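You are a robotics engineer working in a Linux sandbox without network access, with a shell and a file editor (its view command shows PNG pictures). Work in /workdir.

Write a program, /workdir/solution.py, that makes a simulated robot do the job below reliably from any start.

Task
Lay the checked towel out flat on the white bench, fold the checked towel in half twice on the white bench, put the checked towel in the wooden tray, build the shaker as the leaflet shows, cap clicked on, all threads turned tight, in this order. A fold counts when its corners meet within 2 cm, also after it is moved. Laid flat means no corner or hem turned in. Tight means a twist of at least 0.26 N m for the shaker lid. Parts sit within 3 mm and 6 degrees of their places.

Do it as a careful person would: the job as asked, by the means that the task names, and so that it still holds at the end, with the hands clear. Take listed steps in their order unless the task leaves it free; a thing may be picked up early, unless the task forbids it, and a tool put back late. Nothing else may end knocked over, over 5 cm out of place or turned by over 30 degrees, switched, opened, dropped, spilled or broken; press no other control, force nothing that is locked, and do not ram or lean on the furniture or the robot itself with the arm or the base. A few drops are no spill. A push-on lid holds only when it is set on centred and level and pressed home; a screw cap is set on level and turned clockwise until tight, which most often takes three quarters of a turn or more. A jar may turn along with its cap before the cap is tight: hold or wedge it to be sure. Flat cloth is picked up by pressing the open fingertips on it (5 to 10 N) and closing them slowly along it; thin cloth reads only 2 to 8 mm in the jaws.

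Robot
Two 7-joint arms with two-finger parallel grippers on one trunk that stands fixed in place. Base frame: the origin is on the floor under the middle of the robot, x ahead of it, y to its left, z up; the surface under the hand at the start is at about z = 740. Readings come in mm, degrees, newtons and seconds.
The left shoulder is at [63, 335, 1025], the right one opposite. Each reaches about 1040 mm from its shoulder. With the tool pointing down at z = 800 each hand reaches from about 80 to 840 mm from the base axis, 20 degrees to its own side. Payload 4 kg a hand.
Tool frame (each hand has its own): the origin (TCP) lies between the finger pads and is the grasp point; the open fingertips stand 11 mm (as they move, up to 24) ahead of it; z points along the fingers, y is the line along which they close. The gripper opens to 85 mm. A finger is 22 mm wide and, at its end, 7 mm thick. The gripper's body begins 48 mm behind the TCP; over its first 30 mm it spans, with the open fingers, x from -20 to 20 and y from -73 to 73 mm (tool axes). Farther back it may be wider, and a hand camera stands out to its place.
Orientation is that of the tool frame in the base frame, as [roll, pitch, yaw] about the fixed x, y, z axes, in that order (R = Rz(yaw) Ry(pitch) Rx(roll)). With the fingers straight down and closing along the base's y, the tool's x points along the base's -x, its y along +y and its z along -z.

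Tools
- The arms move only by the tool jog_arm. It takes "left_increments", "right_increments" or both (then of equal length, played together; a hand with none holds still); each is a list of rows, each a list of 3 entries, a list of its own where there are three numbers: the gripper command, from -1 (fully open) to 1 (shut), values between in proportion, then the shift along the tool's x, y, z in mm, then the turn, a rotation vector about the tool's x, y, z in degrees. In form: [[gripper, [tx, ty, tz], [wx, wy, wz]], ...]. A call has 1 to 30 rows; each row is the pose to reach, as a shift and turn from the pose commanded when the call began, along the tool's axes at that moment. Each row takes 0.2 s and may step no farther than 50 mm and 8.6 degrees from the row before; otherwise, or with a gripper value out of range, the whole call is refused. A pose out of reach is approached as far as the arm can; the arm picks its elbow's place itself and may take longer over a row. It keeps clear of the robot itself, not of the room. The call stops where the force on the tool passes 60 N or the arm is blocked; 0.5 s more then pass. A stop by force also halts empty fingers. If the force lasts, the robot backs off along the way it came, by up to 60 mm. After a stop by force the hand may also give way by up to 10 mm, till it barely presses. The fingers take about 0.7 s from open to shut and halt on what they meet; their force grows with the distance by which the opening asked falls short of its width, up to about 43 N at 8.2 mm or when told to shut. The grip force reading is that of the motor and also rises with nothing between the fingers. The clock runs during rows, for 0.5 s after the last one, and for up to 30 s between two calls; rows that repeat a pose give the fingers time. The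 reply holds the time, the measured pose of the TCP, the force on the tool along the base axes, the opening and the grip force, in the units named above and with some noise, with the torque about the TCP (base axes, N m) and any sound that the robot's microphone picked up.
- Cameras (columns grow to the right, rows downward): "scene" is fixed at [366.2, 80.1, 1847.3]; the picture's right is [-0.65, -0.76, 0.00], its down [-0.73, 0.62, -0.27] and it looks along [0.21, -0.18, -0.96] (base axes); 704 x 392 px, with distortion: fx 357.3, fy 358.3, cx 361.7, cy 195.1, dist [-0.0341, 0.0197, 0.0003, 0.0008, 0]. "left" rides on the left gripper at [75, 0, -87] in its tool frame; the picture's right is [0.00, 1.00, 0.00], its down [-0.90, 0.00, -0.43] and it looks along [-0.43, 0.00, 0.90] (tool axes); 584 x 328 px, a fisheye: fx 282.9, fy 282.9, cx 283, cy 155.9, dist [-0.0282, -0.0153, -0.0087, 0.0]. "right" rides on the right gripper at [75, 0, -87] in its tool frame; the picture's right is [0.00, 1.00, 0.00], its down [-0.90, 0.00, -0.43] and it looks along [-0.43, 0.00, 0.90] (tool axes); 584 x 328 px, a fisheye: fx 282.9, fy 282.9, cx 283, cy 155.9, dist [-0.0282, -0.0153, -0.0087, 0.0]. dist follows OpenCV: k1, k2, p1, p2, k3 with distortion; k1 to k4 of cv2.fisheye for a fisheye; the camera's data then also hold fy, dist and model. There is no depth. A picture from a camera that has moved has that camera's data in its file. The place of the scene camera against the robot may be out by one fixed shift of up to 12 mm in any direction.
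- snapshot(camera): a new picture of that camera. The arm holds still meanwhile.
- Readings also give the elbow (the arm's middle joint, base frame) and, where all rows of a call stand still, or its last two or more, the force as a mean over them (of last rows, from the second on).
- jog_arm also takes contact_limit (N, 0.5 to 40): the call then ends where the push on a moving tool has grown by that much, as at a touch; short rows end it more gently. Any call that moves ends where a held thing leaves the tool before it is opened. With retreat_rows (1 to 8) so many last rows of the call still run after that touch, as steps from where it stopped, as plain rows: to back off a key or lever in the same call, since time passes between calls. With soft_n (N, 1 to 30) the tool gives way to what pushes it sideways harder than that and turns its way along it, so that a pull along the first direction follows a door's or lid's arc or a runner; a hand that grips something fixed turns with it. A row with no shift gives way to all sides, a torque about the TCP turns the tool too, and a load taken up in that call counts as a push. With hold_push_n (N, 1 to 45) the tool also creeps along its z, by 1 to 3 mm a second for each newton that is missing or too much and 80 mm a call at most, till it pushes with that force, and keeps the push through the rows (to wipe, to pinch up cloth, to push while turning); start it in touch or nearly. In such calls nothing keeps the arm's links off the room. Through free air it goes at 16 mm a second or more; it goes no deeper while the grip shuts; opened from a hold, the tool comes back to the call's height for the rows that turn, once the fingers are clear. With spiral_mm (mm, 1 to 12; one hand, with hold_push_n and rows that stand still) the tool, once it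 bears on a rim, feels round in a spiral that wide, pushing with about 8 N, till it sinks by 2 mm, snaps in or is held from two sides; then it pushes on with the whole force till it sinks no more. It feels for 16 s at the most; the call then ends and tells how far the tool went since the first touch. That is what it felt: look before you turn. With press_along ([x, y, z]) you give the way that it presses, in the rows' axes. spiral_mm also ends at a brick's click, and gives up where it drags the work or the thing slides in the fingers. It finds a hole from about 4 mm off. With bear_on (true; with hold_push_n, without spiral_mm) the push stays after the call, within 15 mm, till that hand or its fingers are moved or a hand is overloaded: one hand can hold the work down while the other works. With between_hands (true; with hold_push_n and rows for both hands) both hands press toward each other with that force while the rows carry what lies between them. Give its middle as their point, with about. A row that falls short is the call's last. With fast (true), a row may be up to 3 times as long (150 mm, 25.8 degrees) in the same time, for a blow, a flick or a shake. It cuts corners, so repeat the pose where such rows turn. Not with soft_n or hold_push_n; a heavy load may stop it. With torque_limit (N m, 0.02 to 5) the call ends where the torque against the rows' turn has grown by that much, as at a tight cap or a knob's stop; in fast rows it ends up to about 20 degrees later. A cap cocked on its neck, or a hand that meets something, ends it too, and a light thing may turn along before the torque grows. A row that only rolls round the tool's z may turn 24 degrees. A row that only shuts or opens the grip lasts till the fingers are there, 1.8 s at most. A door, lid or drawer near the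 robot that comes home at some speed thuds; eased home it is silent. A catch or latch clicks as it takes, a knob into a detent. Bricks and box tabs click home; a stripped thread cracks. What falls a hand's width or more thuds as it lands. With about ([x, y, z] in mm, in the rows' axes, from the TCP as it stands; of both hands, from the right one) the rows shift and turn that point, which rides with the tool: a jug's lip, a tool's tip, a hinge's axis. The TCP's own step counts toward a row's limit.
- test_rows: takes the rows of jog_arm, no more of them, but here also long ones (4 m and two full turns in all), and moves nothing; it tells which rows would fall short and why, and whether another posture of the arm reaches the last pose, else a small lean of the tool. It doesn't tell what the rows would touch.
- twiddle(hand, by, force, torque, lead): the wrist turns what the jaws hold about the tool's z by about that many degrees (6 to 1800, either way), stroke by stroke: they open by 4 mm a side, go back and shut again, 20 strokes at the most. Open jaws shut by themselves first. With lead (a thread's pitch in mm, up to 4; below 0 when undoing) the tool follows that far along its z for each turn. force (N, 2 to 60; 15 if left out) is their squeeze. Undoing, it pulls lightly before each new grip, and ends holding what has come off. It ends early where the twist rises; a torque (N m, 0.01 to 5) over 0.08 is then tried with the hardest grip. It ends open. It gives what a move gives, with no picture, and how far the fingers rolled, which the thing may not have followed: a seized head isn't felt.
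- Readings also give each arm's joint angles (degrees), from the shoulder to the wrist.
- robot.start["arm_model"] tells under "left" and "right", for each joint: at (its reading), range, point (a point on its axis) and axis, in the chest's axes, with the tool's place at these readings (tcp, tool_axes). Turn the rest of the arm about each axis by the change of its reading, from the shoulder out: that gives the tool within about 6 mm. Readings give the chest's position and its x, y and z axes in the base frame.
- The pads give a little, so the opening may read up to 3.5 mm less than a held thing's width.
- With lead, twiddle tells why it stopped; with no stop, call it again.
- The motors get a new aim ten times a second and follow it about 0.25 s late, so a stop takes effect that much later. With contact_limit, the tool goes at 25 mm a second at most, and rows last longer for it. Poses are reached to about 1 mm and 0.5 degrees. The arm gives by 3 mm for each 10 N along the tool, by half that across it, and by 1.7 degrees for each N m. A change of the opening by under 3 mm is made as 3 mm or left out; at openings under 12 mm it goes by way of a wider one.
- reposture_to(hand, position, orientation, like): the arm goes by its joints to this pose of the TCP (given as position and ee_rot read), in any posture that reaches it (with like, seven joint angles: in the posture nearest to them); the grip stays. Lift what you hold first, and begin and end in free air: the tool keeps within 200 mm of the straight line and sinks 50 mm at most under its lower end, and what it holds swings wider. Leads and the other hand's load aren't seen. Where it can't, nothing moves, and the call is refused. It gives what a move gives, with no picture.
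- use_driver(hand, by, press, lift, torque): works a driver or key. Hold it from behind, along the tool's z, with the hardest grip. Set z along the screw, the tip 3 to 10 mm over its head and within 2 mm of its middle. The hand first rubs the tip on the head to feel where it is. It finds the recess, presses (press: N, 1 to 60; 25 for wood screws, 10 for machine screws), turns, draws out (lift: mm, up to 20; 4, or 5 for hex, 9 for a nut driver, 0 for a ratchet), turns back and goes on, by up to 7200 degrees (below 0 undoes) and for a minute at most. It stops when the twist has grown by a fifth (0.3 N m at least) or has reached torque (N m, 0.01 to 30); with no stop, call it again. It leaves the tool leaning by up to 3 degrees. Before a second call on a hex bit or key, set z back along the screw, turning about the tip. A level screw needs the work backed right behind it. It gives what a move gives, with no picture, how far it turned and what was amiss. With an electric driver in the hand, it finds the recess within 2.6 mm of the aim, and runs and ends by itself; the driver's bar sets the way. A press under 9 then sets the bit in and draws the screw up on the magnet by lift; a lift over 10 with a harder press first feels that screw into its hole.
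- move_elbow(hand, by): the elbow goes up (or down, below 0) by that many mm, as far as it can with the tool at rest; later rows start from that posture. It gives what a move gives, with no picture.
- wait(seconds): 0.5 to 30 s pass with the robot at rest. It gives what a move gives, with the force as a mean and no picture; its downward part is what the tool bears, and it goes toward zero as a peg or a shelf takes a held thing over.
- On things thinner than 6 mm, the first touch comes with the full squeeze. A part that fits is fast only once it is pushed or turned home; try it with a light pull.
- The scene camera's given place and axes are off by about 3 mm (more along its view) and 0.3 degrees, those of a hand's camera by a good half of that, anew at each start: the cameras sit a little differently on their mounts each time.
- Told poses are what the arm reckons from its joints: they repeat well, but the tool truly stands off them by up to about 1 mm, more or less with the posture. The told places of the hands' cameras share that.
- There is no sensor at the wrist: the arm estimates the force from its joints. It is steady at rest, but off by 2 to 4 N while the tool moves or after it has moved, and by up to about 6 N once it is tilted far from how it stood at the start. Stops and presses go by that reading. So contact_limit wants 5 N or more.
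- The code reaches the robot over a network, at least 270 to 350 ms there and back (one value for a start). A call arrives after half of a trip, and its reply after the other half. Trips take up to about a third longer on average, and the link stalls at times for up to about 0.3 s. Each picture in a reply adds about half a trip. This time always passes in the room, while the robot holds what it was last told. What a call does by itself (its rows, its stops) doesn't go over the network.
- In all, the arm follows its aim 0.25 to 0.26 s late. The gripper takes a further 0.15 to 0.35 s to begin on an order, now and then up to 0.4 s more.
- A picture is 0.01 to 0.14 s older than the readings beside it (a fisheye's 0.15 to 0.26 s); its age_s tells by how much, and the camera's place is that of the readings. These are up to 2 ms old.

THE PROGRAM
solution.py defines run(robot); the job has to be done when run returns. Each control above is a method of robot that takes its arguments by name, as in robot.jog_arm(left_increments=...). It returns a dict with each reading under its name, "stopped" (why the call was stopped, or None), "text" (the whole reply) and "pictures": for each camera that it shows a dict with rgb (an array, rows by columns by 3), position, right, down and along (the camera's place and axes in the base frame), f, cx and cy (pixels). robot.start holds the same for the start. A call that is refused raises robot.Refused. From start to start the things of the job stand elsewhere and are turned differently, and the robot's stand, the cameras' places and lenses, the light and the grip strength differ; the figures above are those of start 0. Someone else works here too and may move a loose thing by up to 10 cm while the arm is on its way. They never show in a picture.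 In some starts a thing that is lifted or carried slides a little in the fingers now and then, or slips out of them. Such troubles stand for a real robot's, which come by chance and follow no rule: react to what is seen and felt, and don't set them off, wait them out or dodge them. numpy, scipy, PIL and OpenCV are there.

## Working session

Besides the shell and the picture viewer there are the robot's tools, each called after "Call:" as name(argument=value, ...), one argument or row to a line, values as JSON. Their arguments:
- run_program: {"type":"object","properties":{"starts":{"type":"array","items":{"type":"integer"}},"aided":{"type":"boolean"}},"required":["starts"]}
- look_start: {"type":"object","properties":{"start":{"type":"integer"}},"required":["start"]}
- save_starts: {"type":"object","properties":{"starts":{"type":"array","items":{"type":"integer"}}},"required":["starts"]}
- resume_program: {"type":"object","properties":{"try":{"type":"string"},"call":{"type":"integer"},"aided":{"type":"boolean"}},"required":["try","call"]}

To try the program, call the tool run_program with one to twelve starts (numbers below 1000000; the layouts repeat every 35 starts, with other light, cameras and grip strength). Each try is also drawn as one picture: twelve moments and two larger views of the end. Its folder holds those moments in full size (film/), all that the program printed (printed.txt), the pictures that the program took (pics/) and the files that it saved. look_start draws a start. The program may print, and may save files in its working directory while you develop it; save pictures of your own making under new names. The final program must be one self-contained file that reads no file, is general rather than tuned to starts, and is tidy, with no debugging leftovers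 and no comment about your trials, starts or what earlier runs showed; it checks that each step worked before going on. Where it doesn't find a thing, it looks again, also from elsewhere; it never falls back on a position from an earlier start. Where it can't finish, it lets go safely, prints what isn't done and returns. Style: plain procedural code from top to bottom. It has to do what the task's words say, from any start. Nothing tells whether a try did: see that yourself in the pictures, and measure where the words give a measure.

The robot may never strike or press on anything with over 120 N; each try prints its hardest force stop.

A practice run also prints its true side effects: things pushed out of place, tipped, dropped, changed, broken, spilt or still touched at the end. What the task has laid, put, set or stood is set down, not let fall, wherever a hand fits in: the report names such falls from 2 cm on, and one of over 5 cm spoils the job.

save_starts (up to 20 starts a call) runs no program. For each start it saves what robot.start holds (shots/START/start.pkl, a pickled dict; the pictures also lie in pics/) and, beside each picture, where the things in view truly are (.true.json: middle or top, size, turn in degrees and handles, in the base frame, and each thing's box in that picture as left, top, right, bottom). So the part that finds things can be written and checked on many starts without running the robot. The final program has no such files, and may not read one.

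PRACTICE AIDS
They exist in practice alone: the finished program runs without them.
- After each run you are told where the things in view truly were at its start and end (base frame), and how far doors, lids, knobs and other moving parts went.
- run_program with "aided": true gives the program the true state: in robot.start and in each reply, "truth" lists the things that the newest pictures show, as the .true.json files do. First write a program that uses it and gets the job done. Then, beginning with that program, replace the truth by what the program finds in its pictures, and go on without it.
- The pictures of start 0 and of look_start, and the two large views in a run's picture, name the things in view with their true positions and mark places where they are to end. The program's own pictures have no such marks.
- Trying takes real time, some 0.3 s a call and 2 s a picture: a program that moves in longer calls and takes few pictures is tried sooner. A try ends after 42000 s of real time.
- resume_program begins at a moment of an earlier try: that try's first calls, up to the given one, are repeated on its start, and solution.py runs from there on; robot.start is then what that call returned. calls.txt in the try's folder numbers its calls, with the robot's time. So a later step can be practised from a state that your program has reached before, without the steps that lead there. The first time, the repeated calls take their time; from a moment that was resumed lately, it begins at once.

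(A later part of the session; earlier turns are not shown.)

Call:
run_program(
  starts=[1167,1168,1169,1170,1171,1172,1173,1174,1175,1176,1177,1178],
)

```text
start 1167: the program ran to its end; ended at 669 s after 255 calls; force stops 0; side effects: none; picture: runs/055_start1167/film.png
truly, at the start (base frame, mm): checked towel middle [554.0, -120.0, 743.0], its own corners [[347.0, 43.0, 744.0], [586.0, -129.0, 743.0], [723.0, -298.0, 741.0], [488.0, -103.0, 742.0]], 57% lying open; white bench top [680.0, 210.0, 740.0], turned -90.0 degrees; linen tray top [601.0, 196.0, 746.0], turned -94.0 degrees; shaker bottle middle [692.0, -368.0, 815.0], turned -129.0 degrees; wire mixing ball middle [430.0, -367.0, 767.0], turned 108.0 degrees; strainer middle [517.0, -321.0, 767.0], turned -87.0 degrees; carry ring middle [567.0, -411.0, 752.0], turned 131.0 degrees; shaker lid middle [422.0, -444.0, 767.0], turned -91.0 degrees; spout cap middle [346.0, -375.0, 750.0], turned 140.0 degrees; grey draining board middle [519.0, -363.0, 746.0], turned -87.0 degrees; wooden tray middle [601.0, 196.0, 752.0], turned -94.0 degrees
truly, at the end (base frame, mm): checked towel middle [603.0, 188.0, 751.0], its own corners [[484.0, 139.0, 751.0], [486.0, 133.0, 747.0], [485.0, 129.0, 749.0], [486.0, 136.0, 750.0]], 27% lying open; white bench top [680.0, 210.0, 740.0], turned -90.0 degrees; linen tray top [601.0, 196.0, 746.0], turned -94.0 degrees; shaker bottle middle [498.0, -98.0, 815.0], turned -129.0 degrees; carry ring middle [485.0, -103.0, 868.0], turned 112.0 degrees; shaker lid middle [498.0, -98.0, 893.0], turned -99.0 degrees; spout cap middle [498.0, -98.0, 906.0], turned 143.0 degrees; wooden tray middle [601.0, 196.0, 752.0], turned -94.0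 degrees; grey draining board middle [519.0, -363.0, 746.0], turned -87.0 degrees; shaker leaflet middle [891.0, -176.0, 873.0], turned -87.0 degrees; pink t-shirt middle [521.0, 483.0, 773.0], its own corners (two of the hem, then the upper outer ends) [[516.0, 485.0, 768.0], [520.0, 457.0, 741.0], [539.0, 532.0, 741.0], [565.0, 384.0, 741.0]], the middle of its top edge [593.0, 473.0, 742.0], 18% lying open
The towel lies folded in the tray and the shaker is built.

start 1168: the program ran to its end; ended at 7 s after 5 calls; force stops 0; side effects: none; picture: runs/055_start1168/film.png
truly, at the start (base frame, mm): checked towel middle [504.0, -120.0, 743.0], its own corners [[297.0, 43.0, 744.0], [536.0, -129.0, 743.0], [673.0, -298.0, 741.0], [438.0, -103.0, 742.0]], 57% lying open; white bench top [630.0, 210.0, 740.0], turned -90.0 degrees; linen tray top [523.0, 216.0, 746.0], turned -93.0 degrees; shaker bottle middle [707.0, -437.0, 769.0], turned 82.0 degrees; wire mixing ball middle [370.0, -318.0, 768.0], turned -90.0 degrees; strainer middle [630.0, -366.0, 759.0], turned 91.0 degrees; carry ring middle [458.0, -402.0, 752.0], turned -90.0 degrees; shaker lid middle [362.0, -402.0, 767.0], turned -90.0 degrees; spout cap middle [296.0, -473.0, 750.0], turned -153.0 degrees; grey draining board middle [460.0, -360.0, 746.0], turned -90.0 degrees; wooden tray middle [523.0, 216.0, 752.0], turned -93.0 degrees
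truly, at the end (base frame, mm): checked towel middle [504.0, -120.0, 743.0], its own corners [[297.0, 43.0, 744.0], [536.0, -129.0, 743.0], [673.0, -298.0, 741.0], [438.0, -103.0, 742.0]], 57% lying open; white bench top [630.0, 210.0, 740.0], turned -90.0 degrees; linen tray top [523.0, 216.0, 746.0], turned -93.0 degrees; shaker bottle middle [707.0, -437.0, 769.0], turned 82.0 degrees; wire mixing ball middle [370.0, -318.0, 768.0], turned -90.0 degrees; strainer middle [630.0, -366.0, 759.0], turned 91.0 degrees; carry ring middle [458.0, -402.0, 752.0], turned -90.0 degrees; shaker lid middle [362.0, -402.0, 767.0], turned -90.0 degrees; spout cap middle [296.0, -473.0, 750.0], turned -153.0 degrees
Stopped: an arm met something on its way. Not done: laying the towel flat, the first fold, the second fold, putting the towel in the tray, building the shaker.

start 1169: the program ran to its end; ended at 201 s after 74 calls; force stops 0; side effects: none; picture: runs/055_start1169/film.png
truly, at the start (base frame, mm): checked towel middle [504.0, -120.0, 743.0], its own corners [[297.0, 43.0, 744.0], [536.0, -129.0, 743.0], [673.0, -298.0, 741.0], [438.0, -103.0, 742.0]], 57% lying open; white bench top [630.0, 210.0, 740.0], turned -90.0 degrees; linen tray top [490.0, 222.0, 746.0], turned -84.0 degrees; shaker bottle middle [681.0, -453.0, 815.0], turned 141.0 degrees; wire mixing ball middle [370.0, -318.0, 768.0], turned -90.0 degrees; strainer middle [460.0, -318.0, 767.0], turned -90.0 degrees; carry ring middle [693.0, -360.0, 744.0], turned 85.0 degrees; shaker lid middle [309.0, -379.0, 764.0], turned -1.0 degrees; spout cap middle [363.0, -466.0, 750.0], turned 48.0 degrees; grey draining board middle [460.0, -360.0, 746.0], turned -90.0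 degrees; wooden tray middle [490.0, 222.0, 752.0], turned -84.0 degrees
truly, at the end (base frame, mm): checked towel middle [372.0, -83.0, 742.0], its own corners [[265.0, 75.0, 737.0], [260.0, -231.0, 735.0], [260.0, -235.0, 736.0], [288.0, 69.0, 743.0]], 51% lying open; white bench top [630.0, 210.0, 740.0], turned -90.0 degrees; linen tray top [490.0, 222.0, 746.0], turned -84.0 degrees; shaker bottle middle [681.0, -453.0, 815.0], turned 141.0 degrees; wire mixing ball middle [370.0, -318.0, 768.0], turned -90.0 degrees; strainer middle [460.0, -318.0, 767.0], turned -90.0 degrees; carry ring middle [693.0, -360.0, 744.0], turned 85.0 degrees; shaker lid middle [309.0, -379.0, 764.0], turned -1.0 degrees; spout cap middle [363.0, -466.0, 750.0], turned 48.0 degrees; wooden tray middle [490.0, 222.0, 752.0], turned -84.0 degrees; grey draining board middle [460.0, -360.0, 746.0], turned -90.0 degrees
Stopped: one of the two corners slipped out of the fingers. Not done: the second fold, putting the towel in the tray, building the shaker.

start 1170: the program ran to its end; ended at 9 s after 5 calls; force stops 0; side effects: none; picture: runs/055_start1170/film.png
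truly, at the start (base frame, mm): checked towel middle [604.0, -170.0, 743.0], its own corners [[397.0, -7.0, 744.0], [636.0, -179.0, 743.0], [773.0, -348.0, 741.0], [538.0, -153.0, 742.0]], 57% lying open; white bench top [730.0, 160.0, 740.0], turned -90.0 degrees; linen tray top [640.0, 185.0, 746.0], turned -77.0 degrees; shaker bottle middle [650.0, -448.0, 823.0], turned -90.0 degrees; wire mixing ball middle [756.0, -411.0, 759.0], turned -92.0 degrees; strainer middle [560.0, -368.0, 767.0], turned -90.0 degrees; carry ring middle [558.0, -452.0, 752.0], turned -90.0 degrees; shaker lid middle [444.0, -499.0, 764.0], turned -94.0 degrees; spout cap middle [645.0, -368.0, 758.0], turned -90.0 degrees
truly, at the end (base frame, mm): checked towel middle [604.0, -170.0, 743.0], its own corners [[397.0, -7.0, 744.0], [636.0, -179.0, 743.0], [773.0, -348.0, 741.0], [538.0, -153.0, 742.0]], 57% lying open; white bench top [730.0, 160.0, 740.0], turned -90.0 degrees; linen tray top [640.0, 185.0, 746.0], turned -77.0 degrees; shaker bottle middle [650.0, -448.0, 823.0], turned -90.0 degrees; wire mixing ball middle [756.0, -411.0, 759.0], turned -92.0 degrees; strainer middle [560.0, -368.0, 767.0], turned -90.0 degrees; carry ring middle [558.0, -452.0, 752.0], turned -90.0 degrees; shaker lid middle [444.0, -499.0, 764.0], turned -94.0 degrees; spout cap middle [645.0, -368.0, 758.0], turned -90.0 degrees
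The right hand could not be drawn back.
Stopped: an arm met something on its way. Not done: laying the towel flat, the first fold, the second fold, putting the towel in the tray, building the shaker.

start 1171: the program ran to its end; ended at 646 s after 239 calls; force stops 0; side effects: none; picture: runs/055_start1171/film.png
truly, at the start (base frame, mm): checked towel middle [554.0, -170.0, 743.0], its own corners [[347.0, -7.0, 744.0], [586.0, -179.0, 743.0], [723.0, -348.0, 741.0], [488.0, -153.0, 742.0]], 57% lying open; white bench top [680.0, 160.0, 740.0], turned -90.0 degrees; linen tray top [559.0, 119.0, 746.0], turned -88.0 degrees; shaker bottle middle [635.0, -469.0, 823.0], turned -106.0 degrees; wire mixing ball middle [419.0, -368.0, 768.0], turned -89.0 degrees; strainer middle [509.0, -367.0, 767.0], turned -89.0 degrees; carry ring middle [509.0, -451.0, 752.0], turned -89.0 degrees; shaker lid middle [367.0, -493.0, 763.0], turned -11.0 degrees; spout cap middle [658.0, -406.0, 754.0], turned 91.0 degrees; grey draining board middle [510.0, -409.0, 746.0], turned -89.0 degrees; wooden tray middle [559.0, 119.0, 752.0], turned -88.0 degrees
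truly, at the end (base frame, mm): checked towel middle [556.0, 145.0, 750.0], its own corners [[443.0, 85.0, 753.0], [444.0, 79.0, 747.0], [445.0, 81.0, 749.0], [450.0, 73.0, 751.0]], 27% lying open; white bench top [680.0, 160.0, 740.0], turned -90.0 degrees; linen tray top [559.0, 160.0, 746.0], turned -87.0 degrees; shaker bottle middle [581.0, -149.0, 815.0], turned -104.0 degrees; carry ring middle [595.0, -150.0, 868.0], turned -89.0 degrees; shaker lid middle [581.0, -149.0, 893.0], turned -25.0 degrees; spout cap middle [581.0, -149.0, 906.0], turned 91.0 degrees; wooden tray middle [559.0, 160.0, 752.0], turned -87.0 degrees; grey draining board middle [509.0, -409.0, 746.0], turned -89.0 degrees; shaker leaflet middle [891.0, -285.0, 873.0], turned -91.0 degrees; pink t-shirt middle [521.0, 433.0, 773.0], its own corners (two of the hem, then the upper outer ends) [[516.0, 435.0, 768.0], [520.0, 407.0, 741.0], [539.0, 482.0, 741.0], [565.0, 334.0, 741.0]], the middle of its top edge [593.0, 423.0, 742.0], 18% lying open
The towel lies folded in the tray and the shaker is built.

start 1172: the program ran to its end; ended at 630 s after 236 calls; force stops 0; side effects: none; picture: runs/055_start1172/film.png
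truly, at the start (base frame, mm): checked towel middle [454.0, -220.0, 743.0], its own corners [[247.0, -57.0, 744.0], [486.0, -229.0, 743.0], [623.0, -398.0, 741.0], [388.0, -203.0, 742.0]], 57% lying open; white bench top [580.0, 110.0, 740.0], turned -90.0 degrees; linen tray top [469.0, 131.0, 746.0], turned -78.0 degrees; shaker bottle middle [495.0, -505.0, 823.0], turned -90.0 degrees; wire mixing ball middle [315.0, -424.0, 768.0], turned -90.0 degrees; strainer middle [596.0, -502.0, 759.0], turned -90.0 degrees; carry ring middle [404.0, -509.0, 752.0], turned -90.0 degrees; shaker lid middle [307.0, -508.0, 767.0], turned -90.0 degrees; spout cap middle [628.0, -424.0, 750.0], turned -145.0 degrees; grey draining board middle [405.0, -467.0, 746.0], turned -90.0 degrees; wooden tray middle [469.0, 131.0, 752.0], turned -78.0 degrees
truly, at the end (base frame, mm): checked towel middle [471.0, 123.0, 751.0], its own corners [[366.0, 40.0, 752.0], [378.0, 40.0, 747.0], [377.0, 38.0, 749.0], [370.0, 35.0, 750.0]], 27% lying open; white bench top [580.0, 110.0, 740.0], turned -90.0 degrees; linen tray top [469.0, 131.0, 746.0], turned -78.0 degrees; shaker bottle middle [484.0, -196.0, 815.0], turned -99.0 degrees; carry ring middle [497.0, -197.0, 868.0], turned -95.0 degrees; shaker lid middle [484.0, -197.0, 893.0], turned -98.0 degrees; spout cap middle [484.0, -197.0, 906.0], turned -144.0 degrees; wooden tray middle [469.0, 131.0, 752.0], turned -78.0 degrees; shaker leaflet middle [795.0, -275.0, 873.0], turned -91.0 degrees; grey draining board middle [405.0, -466.0, 746.0], turned -90.0 degrees; pink t-shirt middle [421.0, 383.0, 773.0], its own corners (two of the hem, then the upper outer ends) [[416.0, 385.0, 768.0], [420.0, 357.0, 741.0], [439.0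, 432.0, 741.0], [465.0, 284.0, 741.0]], the middle of its top edge [493.0, 373.0, 742.0], 18% lying open
The towel lies folded in the tray and the shaker is built.

start 1173: the program ran to its end; ended at 660 s after 254 calls; force stops 0; side effects: none; picture: runs/055_start1173/film.png
truly, at the start (base frame, mm): checked towel middle [604.0, -70.0, 743.0], its own corners [[397.0, 93.0, 744.0], [636.0, -79.0, 743.0], [773.0, -248.0, 741.0], [538.0, -53.0, 742.0]], 57% lying open; white bench top [730.0, 260.0, 740.0], turned -90.0 degrees; linen tray top [584.0, 286.0, 746.0], turned -75.0 degrees; shaker bottle middle [748.0, -337.0, 815.0], turned -87.0 degrees; wire mixing ball middle [468.0, -169.0, 759.0], turned 126.0 degrees; strainer middle [562.0, -280.0, 767.0], turned -90.0 degrees; carry ring middle [591.0, -378.0, 752.0], turned -31.0 degrees; shaker lid middle [450.0, -410.0, 764.0], turned 130.0 degrees; spout cap middle [647.0, -280.0, 758.0], turned -90.0 degrees; grey draining board middle [562.0, -322.0, 746.0], turned -90.0 degrees; wooden tray middle [584.0, 286.0, 752.0], turned -75.0 degrees
truly, at the end (base frame, mm): checked towel middle [580.0, 279.0, 750.0], its own corners [[489.0, 181.0, 749.0], [487.0, 188.0, 747.0], [492.0, 186.0, 748.0], [498.0, 177.0, 749.0]], 27% lying open; white bench top [730.0, 260.0, 740.0], turned -90.0 degrees; linen tray top [584.0, 286.0, 746.0], turned -75.0 degrees; shaker bottle middle [580.0, -52.0, 815.0], turned -84.0 degrees; carry ring middle [592.0, -45.0, 868.0], turned -61.0 degrees; shaker lid middle [580.0, -52.0, 893.0], turned 129.0 degrees; spout cap middle [580.0, -52.0, 906.0], turned -90.0 degrees; wooden tray middle [584.0, 286.0, 752.0], turned -75.0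 degrees; grey draining board middle [562.0, -322.0, 746.0], turned -90.0 degrees; shaker leaflet middle [946.0, -148.0, 873.0], turned -89.0 degrees; pink t-shirt middle [571.0, 533.0, 773.0], its own corners (two of the hem, then the upper outer ends) [[566.0, 534.0, 768.0], [570.0, 507.0, 741.0], [589.0, 582.0, 741.0], [615.0, 434.0, 741.0]], the middle of its top edge [643.0, 523.0, 742.0], 18% lying open
The towel lies folded in the tray and the shaker is built.

start 1174: the program ran to its end; ended at 679 s after 255 calls; force stops 0; side effects: none; picture: runs/055_start1174/film.png
truly, at the start (base frame, mm): checked towel middle [554.0, -170.0, 743.0], its own corners [[347.0, -7.0, 744.0], [586.0, -179.0, 743.0], [723.0, -348.0, 741.0], [488.0, -153.0, 742.0]], 57% lying open; white bench top [680.0, 160.0, 740.0], turned -90.0 degrees; linen tray top [593.0, 160.0, 746.0], turned -98.0 degrees; shaker bottle middle [600.0, -448.0, 823.0], turned -90.0 degrees; wire mixing ball middle [391.0, -287.0, 759.0], turned -95.0 degrees; strainer middle [499.0, -430.0, 767.0], turned 33.0 degrees; carry ring middle [707.0, -427.0, 744.0], turned -93.0 degrees; shaker lid middle [412.0, -452.0, 767.0], turned -90.0 degrees; spout cap middle [595.0, -368.0, 758.0], turned -90.0 degrees; grey draining board middle [510.0, -410.0, 746.0], turned -90.0 degrees; wooden tray middle [593.0, 160.0, 752.0], turned -98.0 degrees
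truly, at the end (base frame, mm): checked towel middle [598.0, 153.0, 750.0], its own corners [[477.0, 105.0, 752.0], [482.0, 103.0, 747.0], [481.0, 98.0, 749.0], [479.0, 100.0, 750.0]], 27% lying open; white bench top [680.0, 160.0, 740.0], turned -90.0 degrees; linen tray top [593.0, 160.0, 746.0], turned -98.0 degrees; shaker bottle middle [581.0, -144.0, 815.0], turned -99.0 degrees; carry ring middle [594.0, -145.0, 868.0], turned -98.0 degrees; shaker lid middle [581.0, -144.0, 893.0], turned -100.0 degrees; spout cap middle [581.0, -144.0, 906.0], turned -90.0 degrees; wooden tray middle [593.0, 160.0, 752.0], turned -98.0 degrees; shaker leaflet middle [898.0, -215.0, 873.0], turned -94.0 degrees; grey draining board middle [510.0, -410.0, 746.0], turned -90.0 degrees; pink t-shirt middle [521.0, 433.0, 773.0], its own corners (two of the hem, then the upper outer ends) [[516.0, 434.0, 768.0], [520.0, 407.0, 741.0], [539.0, 482.0, 741.0], [565.0, 334.0, 741.0]], the middle of its top edge [593.0, 423.0, 742.0], 18% lying open
The towel lies folded in the tray and the shaker is built.

start 1175: the program ran to its end; ended at 632 s after 243 calls; force stops 0; side effects: none; picture: runs/055_start1175/film.png
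truly, at the start (base frame, mm): checked towel middle [454.0, -170.0, 743.0], its own corners [[247.0, -7.0, 744.0], [486.0, -179.0, 743.0], [623.0, -348.0, 741.0], [388.0, -153.0, 742.0]], 57% lying open; white bench top [580.0, 160.0, 740.0], turned -90.0 degrees; linen tray top [465.0, 153.0, 746.0], turned -93.0 degrees; shaker bottle middle [637.0, -453.0, 815.0], turned 126.0 degrees; wire mixing ball middle [359.0, -403.0, 767.0], turned -75.0 degrees; strainer middle [398.0, -375.0, 767.0], turned -94.0 degrees; carry ring middle [390.0, -458.0, 752.0], turned -94.0 degrees; shaker lid middle [245.0, -492.0, 763.0], turned 131.0 degrees; spout cap middle [268.0, -394.0, 758.0], turned 14.0 degrees; grey draining board middle [395.0, -416.0, 746.0], turned -94.0 degrees; wooden tray middle [465.0, 153.0, 752.0], turned -93.0 degrees
truly, at the end (base frame, mm): checked towel middle [460.0, 138.0, 751.0], its own corners [[340.0, 92.0, 751.0], [352.0, 86.0, 747.0], [348.0, 82.0, 749.0], [339.0, 81.0, 750.0]], 27% lying open; white bench top [580.0, 160.0, 740.0], turned -90.0 degrees; linen tray top [465.0, 153.0, 746.0], turned -93.0 degrees; shaker bottle middle [484.0, -156.0, 815.0], turned 128.0 degrees; carry ring middle [496.0, -157.0, 868.0], turned -94.0 degrees; shaker lid middle [484.0, -156.0, 893.0], turned 127.0 degrees; spout cap middle [484.0, -156.0, 906.0], turned 11.0 degrees; wooden tray middle [465.0, 153.0, 752.0], turned -93.0 degrees; shaker leaflet middle [789.0, -171.0, 873.0], turned -92.0 degrees; grey draining board middle [395.0, -416.0, 746.0], turned -94.0 degrees; pink t-shirt middle [421.0, 433.0, 773.0], its own corners (two of the hem, then the upper outer ends) [[416.0, 435.0, 768.0], [420.0, 407.0, 741.0], [439.0, 482.0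, 741.0], [465.0, 334.0, 741.0]], the middle of its top edge [493.0, 423.0, 742.0], 18% lying open
The towel lies folded in the tray and the shaker is built.

start 1176: the program ran to its end; ended at 645 s after 246 calls; force stops 0; side effects: none; picture: runs/055_start1176/film.png
truly, at the start (base frame, mm): checked towel middle [554.0, -170.0, 743.0], its own corners [[347.0, -7.0, 744.0], [586.0, -179.0, 743.0], [723.0, -348.0, 741.0], [488.0, -153.0, 742.0]], 57% lying open; white bench top [680.0, 160.0, 740.0], turned -90.0 degrees; linen tray top [576.0, 113.0, 746.0], turned -93.0 degrees; shaker bottle middle [696.0, -445.0, 815.0], turned -160.0 degrees; wire mixing ball middle [454.0, -475.0, 767.0], turned 165.0 degrees; strainer middle [489.0, -384.0, 767.0], turned -89.0 degrees; carry ring middle [381.0, -471.0, 752.0], turned -3.0 degrees; shaker lid middle [591.0, -458.0, 767.0], turned -96.0 degrees; spout cap middle [518.0, -518.0, 754.0], turned -173.0 degrees; grey draining board middle [490.0, -426.0, 746.0], turned -89.0 degrees; wooden tray middle [576.0, 113.0, 752.0], turned -93.0 degrees
truly, at the end (base frame, mm): checked towel middle [582.0, 140.0, 751.0], its own corners [[465.0, 87.0, 753.0], [468.0, 84.0, 747.0], [464.0, 82.0, 749.0], [465.0, 81.0, 750.0]], 27% lying open; white bench top [680.0, 160.0, 740.0], turned -90.0 degrees; linen tray top [578.0, 150.0, 746.0], turned -93.0 degrees; shaker bottle middle [582.0, -150.0, 815.0], turned -160.0 degrees; carry ring middle [569.0, -143.0, 868.0], turned 64.0 degrees; shaker lid middle [582.0, -150.0, 893.0], turned -104.0 degrees; spout cap middle [582.0, -150.0, 906.0], turned -174.0 degrees; wooden tray middle [578.0, 150.0, 752.0], turned -93.0 degrees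; shaker leaflet middle [896.0, -268.0, 873.0], turned -96.0 degrees; grey draining board middle [484.0, -420.0, 746.0], turned -89.0 degrees; pink t-shirt middle [521.0, 433.0, 773.0], its own corners (two of the hem, then the upper outer ends) [[516.0, 435.0, 768.0], [520.0, 407.0, 741.0], [539.0, 482.0, 741.0], [565.0, 334.0, 741.0]], the middle of its top edge [593.0, 423.0, 742.0], 18% lying open
The towel lies folded in the tray and the shaker is built.

start 1177: the program ran to its end; ended at 648 s after 248 calls; force stops 0; side effects: none; picture: runs/055_start1177/film.png
truly, at the start (base frame, mm): checked towel middle [562.0, -138.0, 743.0], its own corners [[353.0, 22.0, 744.0], [594.0, -147.0, 743.0], [734.0, -314.0, 741.0], [496.0, -122.0, 742.0]], 58% lying open; white bench top [680.0, 160.0, 740.0], turned -90.0 degrees; linen tray top [575.0, 164.0, 746.0], turned -91.0 degrees; shaker bottle middle [600.0, -448.0, 823.0], turned -90.0 degrees; wire mixing ball middle [420.0, -368.0, 768.0], turned -90.0 degrees; strainer middle [705.0, -408.0, 759.0], turned 55.0 degrees; carry ring middle [508.0, -452.0, 752.0], turned -90.0 degrees; shaker lid middle [389.0, -451.0, 767.0], turned -157.0 degrees; spout cap middle [474.0, -383.0, 758.0], turned -126.0 degrees; grey draining board middle [510.0, -410.0, 746.0], turned -90.0 degrees; wooden tray middle [575.0, 164.0, 752.0], turned -91.0 degrees
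truly, at the end (base frame, mm): checked towel middle [572.0, 175.0, 750.0], its own corners [[455.0, 121.0, 752.0], [457.0, 116.0, 747.0], [456.0, 115.0, 749.0], [457.0, 111.0, 751.0]], 27% lying open; white bench top [680.0, 160.0, 740.0], turned -90.0 degrees; linen tray top [576.0, 188.0, 746.0], turned -91.0 degrees; shaker bottle middle [581.0, -113.0, 815.0], turned -99.0 degrees; carry ring middle [594.0, -111.0, 868.0], turned -85.0 degrees; shaker lid middle [581.0, -113.0, 893.0], turned -167.0 degrees; spout cap middle [581.0, -113.0, 906.0], turned -123.0 degrees; wooden tray middle [576.0, 188.0, 752.0], turned -91.0 degrees; grey draining board middle [510.0, -409.0, 746.0], turned -90.0 degrees; shaker leaflet middle [916.0, -253.0, 873.0], turned -90.0 degrees; pink t-shirt middle [521.0, 433.0, 773.0], its own corners (two of the hem, then the upper outer ends) [[516.0, 434.0, 768.0], [520.0, 407.0, 741.0], [539.0, 482.0, 741.0], [565.0, 334.0, 741.0]], the middle of its top edge [593.0, 423.0, 742.0], 18% lying open
The towel lies folded in the tray and the shaker is built.

start 1178: the program ran to its end; ended at 586 s after 212 calls; force stops 0; side effects: none; picture: runs/055_start1178/film.png
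truly, at the start (base frame, mm): checked towel middle [554.0, -220.0, 743.0], its own corners [[347.0, -57.0, 744.0], [586.0, -229.0, 743.0], [723.0, -398.0, 741.0], [488.0, -203.0, 742.0]], 57% lying open; white bench top [680.0, 110.0, 740.0], turned -90.0 degrees; linen tray top [622.0, 133.0, 746.0], turned -85.0 degrees; shaker bottle middle [633.0, -518.0, 823.0], turned -33.0 degrees; wire mixing ball middle [420.0, -418.0, 768.0], turned -90.0 degrees; strainer middle [510.0, -418.0, 767.0], turned -90.0 degrees; carry ring middle [529.0, -534.0, 752.0], turned -139.0 degrees; shaker lid middle [416.0, -530.0, 767.0], turned -168.0 degrees; spout cap middle [348.0, -431.0, 750.0], turned -140.0 degrees; grey draining board middle [510.0, -460.0, 746.0], turned -90.0 degrees
truly, at the end (base frame, mm): checked towel middle [625.0, 125.0, 750.0], its own corners [[511.0, 65.0, 753.0], [519.0, 54.0, 747.0], [513.0, 54.0, 749.0], [513.0, 56.0, 750.0]], 27% lying open; white bench top [680.0, 110.0, 740.0], turned -90.0 degrees; linen tray top [622.0, 133.0, 746.0], turned -85.0 degrees; shaker bottle middle [580.0, -198.0, 815.0], turned -40.0 degrees; carry ring middle [590.0, -206.0, 868.0], turned -129.0 degrees; shaker lid middle [580.0, -198.0, 893.0], turned -177.0 degrees; spout cap middle [580.0, -198.0, 906.0], turned -142.0 degrees; wooden tray middle [622.0, 133.0, 752.0], turned -85.0 degrees; grey draining board middle [509.0, -457.0, 746.0], turned -91.0 degrees; shaker leaflet middle [909.0, -329.0, 873.0], turned -91.0 degrees; pink t-shirt middle [521.0, 383.0, 773.0], its own corners (two of the hem, then the upper outer ends) [[516.0, 384.0, 768.0], [520.0, 357.0, 741.0], [539.0, 432.0, 741.0], [565.0, 284.0, 741.0]], the middle of its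 top edge [593.0, 373.0, 742.0], 18% lying open
The towel lies folded in the tray and the shaker is built.
```

```bash
cd /workdir; for s in 1168 1170; do cat runs/055_start$s/calls.txt; cat runs/055_start$s/printed.txt; ls runs/055_start$s/pics; done; sed -n 1,330p src/a_motion.py
```

```text
1 1.2 s move_elbow
2 2.2 s jog_arm
3 4.1 s jog_arm
4 5.1 s jog_arm
5 6.9 s jog_arm
Stopped: an arm met something on its way. Not done: laying the towel flat, the first fold, the second fold, putting the towel in the tray, building the shaker.
000_left.json
000_left.png
000_right.json
000_right.png
000_scene.json
000_scene.png
1 2.4 s move_elbow
2 3.5 s jog_arm
3 6.0 s jog_arm
4 7.1 s jog_arm
5 9.0 s jog_arm
The right hand could not be drawn back.
Stopped: an arm met something on its way. Not done: laying the towel flat, the first fold, the second fold, putting the towel in the tray, building the shaker.
000_left.json
000_left.png
000_right.json
000_right.png
000_scene.json
000_scene.png
"""Lays the towel flat, folds it twice, puts it in the tray and builds the shaker. Units: mm, degrees, newtons."""
import math
import re

import cv2
import numpy as np
from scipy.optimize import least_squares, minimize
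from scipy.spatial.transform import Rotation

TOP = 740.0
UP = np.array([0.0, 0.0, 1.0])
HANDS = ("left", "right")
SHOULDER = {"left": np.array([63.0, 335.0, 1025.0]), "right": np.array([63.0, -335.0, 1025.0])}
UPRIGHT = (0, 0, 0)

now = {}    # the robot, its last reply, what it has heard, and the opening last asked of each hand
aim = {}    # the yaw and tilt with which each hand carries the cloth
scene = {}  # what the cameras have found


class Trouble(Exception):
    """A step has not worked."""


# ---------------------------------------------------------------- geometry

def unit(v):
    return np.array(v, float) / np.linalg.norm(v)


def heading(angle):
    return np.array([math.cos(math.radians(angle)), math.sin(math.radians(angle)), 0.0])


def bearing(v):
    return math.degrees(math.atan2(v[1], v[0]))


def left_of(v):
    return np.array([-v[1], v[0]])


def turn(vector):
    return Rotation.from_rotvec(np.asarray(vector, float), degrees=True).as_matrix()


def turn_vector(r):
    return Rotation.from_matrix(r).as_rotvec(degrees=True)


def down(yaw):
    """Fingers straight down, with the hand's camera on the side that yaw points to."""
    return turn(UP * yaw) @ np.diag([1.0, -1.0, -1.0])


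def yaw_across(direction, near):
    """The yaw nearest to near at which the fingers close along this direction."""
    return (bearing(direction) - near) % 180 - 90 + near


def tip_reach(opening):
    """How far the fingertips stand ahead of the TCP."""
    return math.sqrt(57 ** 2 - (opening / 2 - 5.5) ** 2) - 33


def wrist_span(hand, p, r):
    return np.linalg.norm(p - 309.5 * r[:, 2] - SHOULDER[hand])


def lean(hand, p, yaw, tilt=UPRIGHT, nearest=290):
    """Fingers down and tilted as asked, leant further where the wrist would be too far from the shoulder or too near."""
    axis, r, angle = heading(bearing(p - SHOULDER[hand]) - 90), turn(tilt) @ down(yaw), 0.0
    while wrist_span(hand, p, turn(axis * angle) @ r) > 720 and angle < 75:
        angle += 0.5
    while wrist_span(hand, p, turn(axis * angle) @ r) < nearest and angle > -45:
        angle -= 0.5
    return turn(axis * angle) @ r


def by_tips(hand, tips, yaw, tilt=UPRIGHT, opening=0):
    """The pose that has the point between the fingertips at tips."""
    r = lean(hand, tips + 24 * UP, yaw, tilt)
    return tips - tip_reach(opening) * r[:, 2], r, opening


def by_finger(point, r, opening, side):
    """The pose that has the tip of one finger at this point; the other lies to this side along the tool's y."""
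    return point - r[:, 2] * tip_reach(opening) + side * r[:, 1] * opening / 2, r, opening


def level_tilt(hand, tips, yaw):
    """The least tilt with which the hand reaches this place while its two fingertips stay level."""
    tilts = [heading(yaw + 90) * angle for angle in sorted(range(-15, 16), key=abs)]
    return next((tilt for tilt in tilts if wrist_span(hand, tips + 24 * UP, turn(tilt) @ down(yaw)) < 719), UPRIGHT)


def rolled(hand, tips, roll, least_pitch=0):
    """Fingers closing sideways and pointing to the left by roll."""
    for pitch in np.arange(least_pitch, 30.5, 0.5):
        tilt = turn([roll, 0, 0]) @ turn([0, pitch, 0])
        r = tilt @ down(0)
        if wrist_span(hand, tips - 24 * r[:, 2], r) >= 262:
            break
    return lean(hand, tips + 24 * UP, 0, turn_vector(tilt), 240)


def line(p0, r0, p, r, opening, step=45, count=1):
    """The poses along a straight way, in at least count rows."""
    w = turn_vector(r @ r0.T)
    count = max(count, math.ceil(np.linalg.norm(p - p0) / step), math.ceil(np.linalg.norm(w) / 7.5))
    return [(p0 + (p - p0) * k / count, turn(w * k / count) @ r0, opening) for k in range(1, count + 1)]


def jaws_first(path):
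    """The fingers follow an order later than the arm does, so they get theirs two rows early."""
    return [(p, r, later[2]) for (p, r, _), later in zip(path, path[2:] + path[-1:] * 2)]


def tool_pose(hand, angles):
    model = now["robot"].start["arm_model"][hand]
    r, p = np.eye(3), np.array(now["robot"].start["chest position"], float)
    for axis, point, at, angle in zip(model["axis"], model["point"], model["at"], angles):
        step = turn(unit(axis) * (angle - at))
        p, r = p + r @ (point - step @ point), r @ step
    return r @ model["tcp"] + p, r @ np.array(model["tool_axes"]).T


def upright_posture(hand, p, r):
    """Joint angles for this pose with the elbow up."""
    model = now["robot"].start["arm_model"][hand]
    limits = np.array(model["range"])

    def miss(angles):
        position, orientation = tool_pose(hand, angles)
        return np.r_[position - p, 5 * turn_vector(orientation @ r.T), 0.05 * angles[2]]
    best = None
    for roll in (0, 110, -110):
        first = [bearing(p - SHOULDER[hand]) * model["axis"][0][2], 25, 0, 85, 0, 70, roll]
        fit = least_squares(miss, first, bounds=(limits[:, 0] + 3, limits[:, 1] - 3), max_nfev=40)
        if best is None or fit.cost < best.cost - 0.1:
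            best = fit
        if best.cost < 0.05:
            break
    return best.x


# ---------------------------------------------------------------- readings and motion

def pos(hand):
    return np.array(now["reply"][hand + "_position"], float)


def rot(hand):
    return Rotation.from_euler("xyz", now["reply"][hand + "_ee_rot"], degrees=True).as_matrix()


def tip(hand, opening=0):
    return pos(hand) + tip_reach(opening) * rot(hand)[:, 2]


def gap(hand):
    return now["reply"][hand + "_finger_gap"]


def here(hand, opening, shift=(0, 0, 0)):
    return pos(hand) + shift, rot(hand), opening


def call(control, **arguments):
    """Runs one of the robot's controls, and gives the reason why it stopped, or an empty text."""
    now["reply"] = reply = getattr(now["robot"], control)(**arguments)
    log_reply(control, arguments, reply)  #dev
    now["heard"] += "".join(re.findall(r"heard:.*", reply["text"]))
    stopped = reply["stopped"] or ""
    if "blocked" in stopped or "passed its limit" in stopped:
        raise Trouble("an arm met something on its way")
    return stopped


def rows_to(hand, path):
    p0, r0 = pos(hand), rot(hand)
    return [[float(np.clip(1 - opening / 42.5, -1, 1)), (r0.T @ (p - p0)).tolist(), turn_vector(r0.T @ r).tolist()]
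            for p, r, opening in path]


def play(paths, **options):
    """Takes one hand or both through lists of (position, orientation, opening). Gives the reason for a stop."""
    fine = {hand: [here(hand, 0)] for hand in paths}
    for poses in zip(*paths.values()):
        count = max(len(line(*fine[hand][-1][:2], *pose, 48)) for hand, pose in zip(paths, poses))
        for hand, pose in zip(paths, poses):
            fine[hand] += line(*fine[hand][-1][:2], *pose, 48, count)
    stopped = call("jog_arm", **{hand + "_increments": rows_to(hand, path[1:31]) for hand, path in fine.items()}, **options)
    now.update({hand: path[:31][-1][2] for hand, path in fine.items()})
    done = int(re.search(r"row (\d+)|$", stopped)[1] or 30)
    still_held = "left the tool" in stopped and all(gap(hand) > 0.4 for hand in paths)
    rest = {hand: path[done + 1:] for hand, path in fine.items() if path[done + 1:]}
    if stopped and not still_held:
        return stopped
    return play(rest, **options) if rest else ""


def move(hand, p, r=None, opening=None, step=45, **options):
    r, opening = rot(hand) if r is None else r, now[hand] if opening is None else opening
    return play({hand: line(pos(hand), rot(hand), np.array(p, float), r, opening, step)}, **options)


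def glide(goals):
    """Straight ways for one hand or both, ending together."""
    play({hand: [goal] for hand, goal in goals.items()})


def swing(hand, p, r):
    """Goes to a pose by the joints, and ends with the elbow up."""
    p = np.array(p, float)
    try:
        call("reposture_to", hand=hand, position=p.tolist(), like=upright_posture(hand, p, r).tolist(),
             orientation=Rotation.from_matrix(r).as_euler("xyz", degrees=True).tolist())
    except now["robot"].Refused:
        log("    >> REFUSED swing", hand, p.round())  #dev
        move(hand, p, r)


def jaws(hand, opening):
    play({hand: [here(hand, opening)]})


def sink(hand, z, limit=6):
    """Goes gently down to this height. Tells whether it touched something on the way."""
    return "changed by" in move(hand, np.r_[pos(hand)[:2], z], step=2.5, contact_limit=limit)


def bear(paths, newtons, **options):
    """Presses with this force over and above what the hands read in free air."""
    idle = np.mean([now["reply"][hand + "_force"][2] for hand in paths])
    return play(paths, hold_push_n=float(np.clip(newtons + idle, max(4, newtons - 3), min(45, newtons + 8))), **options)


def downward(hand):
    return (-rot(hand)[2]).tolist()
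```

View /workdir/runs/055_start1168/film.png

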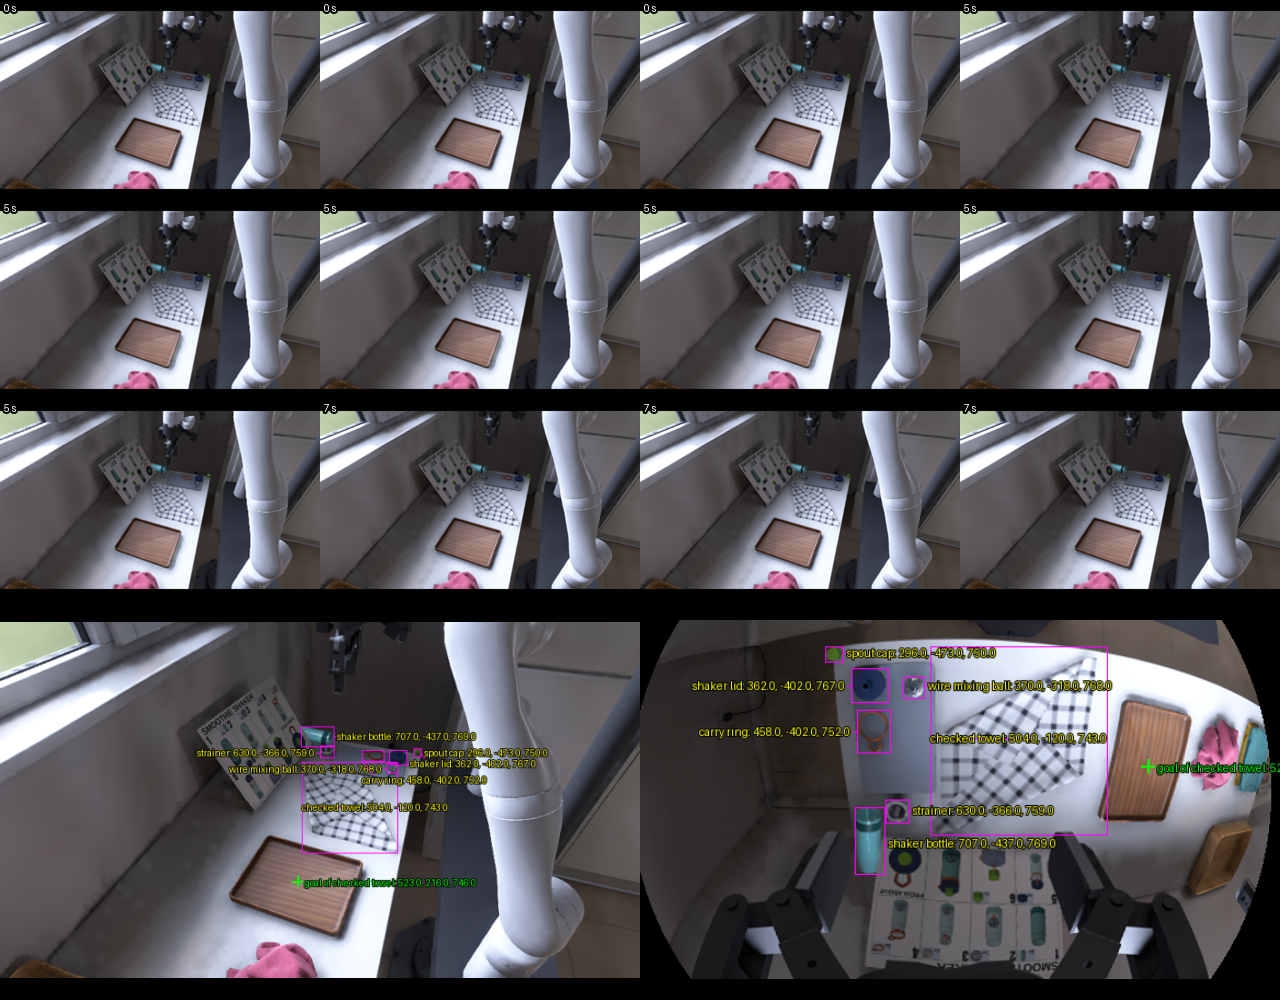

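```bash
cd /workdir; grep -n "move_elbow" -B22 -A22 src/*.py | sed -n 1,140p; grep -n "def run" -B60 -A45 src/d_shaker.py
```

```text
src/c_towel.py-135-    """A pose beside centre from which the hand's camera looks straight down."""
src/c_towel.py-136-    side = 1 if hand == "left" else -1
src/c_towel.py-137-    return np.r_[centre + [0, side * 165], TOP + 260], turn([-25 * side, 0, 0]) @ down(-90 * side), 85
src/c_towel.py-138-
src/c_towel.py-139-
src/c_towel.py-140-def hover(centre):
src/c_towel.py-141-    goals = {hand: look_pose(hand, np.array(centre, float)) for hand in HANDS}
src/c_towel.py-142-    for hand in reversed(HANDS):
src/c_towel.py-143-        if np.linalg.norm(turn_vector(goals[hand][1] @ rot(hand).T)) > 50:
src/c_towel.py-144-            swing(hand, *goals[hand][:2])
src/c_towel.py-145-    glide(goals)
src/c_towel.py-146-
src/c_towel.py-147-
src/c_towel.py-148-def look_down(centre):
src/c_towel.py-149-    hover(centre)
src/c_towel.py-150-    return [snap(hand) for hand in HANDS]
src/c_towel.py-151-
src/c_towel.py-152-
src/c_towel.py-153-def find_scene():
src/c_towel.py-154-    """Finds the towel, the bench's front edge, the foot of the leaflet and the tray."""
src/c_towel.py-155-    first = [prepared(now["robot"].start["pictures"][hand], 85) for hand in HANDS]
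src/c_towel.py-156-    if now["reply"]["right_joint angles"][1] < 0 or now["reply"]["right_elbow"][1] < -450:
src/c_towel.py:157:        call("move_elbow", hand="right", by=120)
src/c_towel.py-158-    swing("left", [430, 200, 1080], down(-120))
src/c_towel.py-159-    first.append(snap("left"))
src/c_towel.py-160-    outline = towel_outline(first, (550, -100), 450)
src/c_towel.py-161-    centres = [(520, -100), (520, 80), (520, -250)]
src/c_towel.py-162-    if outline is not None:
src/c_towel.py-163-        centres.insert(0, outline.mean(0))
src/c_towel.py-164-    for _ in range(6):
src/c_towel.py-165-        centre = centres.pop(0)
src/c_towel.py-166-        mark("start")  #dev
src/c_towel.py-167-        pics = look_down(centre)
src/c_towel.py-168-        outline = towel_outline(pics, centre, 330)
src/c_towel.py-169-        if outline is not None and np.linalg.norm(outline.mean(0) - centre) < 25:
src/c_towel.py-170-            break
src/c_towel.py-171-        if outline is not None:
src/c_towel.py-172-            centres.insert(0, outline.mean(0))
src/c_towel.py-173-        if not centres:
src/c_towel.py-174-            raise Trouble("the towel was not found")
src/c_towel.py-175-    if outline is None:
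src/c_towel.py-176-        raise Trouble("the towel was not found")
src/c_towel.py-177-    middle, near = outline.mean(0), outline[:, 0].min()
src/c_towel.py-178-    edge = front_edge(pics, middle[1], near - 150, near + 25) or front_edge(look_down(centre - [80, 0]), middle[1], near - 220, near + 25)
src/c_towel.py-179-    if edge is None:
491-        if not clicked():
492-            press_cap(place)
493-    if not clicked():
494-        raise Trouble("the cap was not heard to click")
495-    return True
496-
497-
498-def true_up_camera():
499-    """The strainer in the bottle's mouth is at a known place: where the camera sees it tells the camera's own error."""
500-    fly(np.r_[follow_bottle(), TOP + 300])
501-    mark("bias")  #dev
502-    place, score = spot(snap("right"), "strainer", scene["work"], 15, TOP + SEATS["strainer"][0])
503-    log("    >> bias", (place - scene["work"]).round(1), round(float(score), 1))  #dev
504-    if score >= 1 and np.linalg.norm(place - scene["work"]) < 6:
505-        scene["bias"] = place - scene["work"]
506-
507-
508-def build_shaker():
509-    stand_bottle()
510-    fit("ball", drop_in)
511-    fit("strainer", set_on)
512-    true_up_camera()
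513-    fit("ring", set_on)
514-    fit("lid", screw_on)
515-    fit("cap", click_on)
516-    release_bottle()
517-    tw("end", "right")  #dev
518-
519-
520-# ---------------------------------------------------------------- the job
521-
522-def spread_towel():
523-    pics = find_scene()
524-    if make_room(pics) | nudge_tray() | nudge_leaflet():
525-        pics = look_down(scene["middle"])
526-        scene["foot"] = leaflet_foot(pics, scene["middle"][1], scene["edge"] + 385, scene["edge"] + 560)
527-        log("    >> foot", [round(scene["foot"](scene["middle"][1] + y)) for y in (-156, 156)])  #dev
528-    lay_flat(pics)
529-
530-
531-def let_go_safely():
532-    """Lowers what the hands hold till it is borne, opens them and draws them back."""
533-    holding = [hand for hand in HANDS if now[hand] == 0 and gap(hand) > 0.4 and not (hand == "left" and scene.get("held"))]
534-    hanging = [hand for hand in holding if gap(hand) < 7 and pos(hand)[2] > TOP + 170]
535-    try:
536-        if hanging:
537-            ahead = max(0, scene["edge"] + 250 - min(pos(hand)[0] for hand in hanging))
538-            glide({hand: here(hand, 0, (ahead, 0, 0)) for hand in hanging})
539-        for hand in holding:
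540-            move(hand, pos(hand) - UP * max(0, tip(hand)[2] - TOP - 15), step=5, contact_limit=8)
541-    except (Trouble, now["robot"].Refused):
542-        print("What the hands hold could not be lowered all the way.")
543-    for hand in reversed(HANDS):
544-        try:
545-            jaws(hand, min(85, gap(hand) + 25))
546-            move(hand, pos(hand) - 70 * rot(hand)[:, 2] + 30 * UP, step=20)
547-        except (Trouble, now["robot"].Refused):
548-            print(f"The {hand} hand could not be drawn back.")
549-
550-
551:def run(robot):
552-    for memory in (now, aim, scene, loose):
553-        memory.clear()
554-    now.update(robot=robot, reply=robot.start, heard="", left=85, right=85)
555-    scene.update(bias=np.zeros(2))
556-    loose.update(dict.fromkeys(PARTS))
557-    steps = [("laying the towel flat", spread_towel), ("the first fold", fold_across), ("the second fold", fold_along),
558-             ("putting the towel in the tray", put_in_tray), ("building the shaker", build_shaker)]
559-    return dev_run(steps)  #dev
560-    for k, (_, step) in enumerate(steps):
561-        try:
562-            step()
563-        except (Trouble, robot.Refused) as trouble:
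564-            let_go_safely()
565-            print(f"Stopped: {trouble}. Not done: {', '.join(name for name, _ in steps[k:])}.")
566-            return
567-    print("The towel lies folded in the tray and the shaker is built.")
```

Call:
save_starts(
  starts=[1168,1170],
)

```text
shots/1168: start.pkl, pics/000_scene.true.json, pics/000_right.true.json, pics/000_left.true.json
shots/1170: start.pkl, pics/000_scene.true.json, pics/000_right.true.json, pics/000_left.true.json
```

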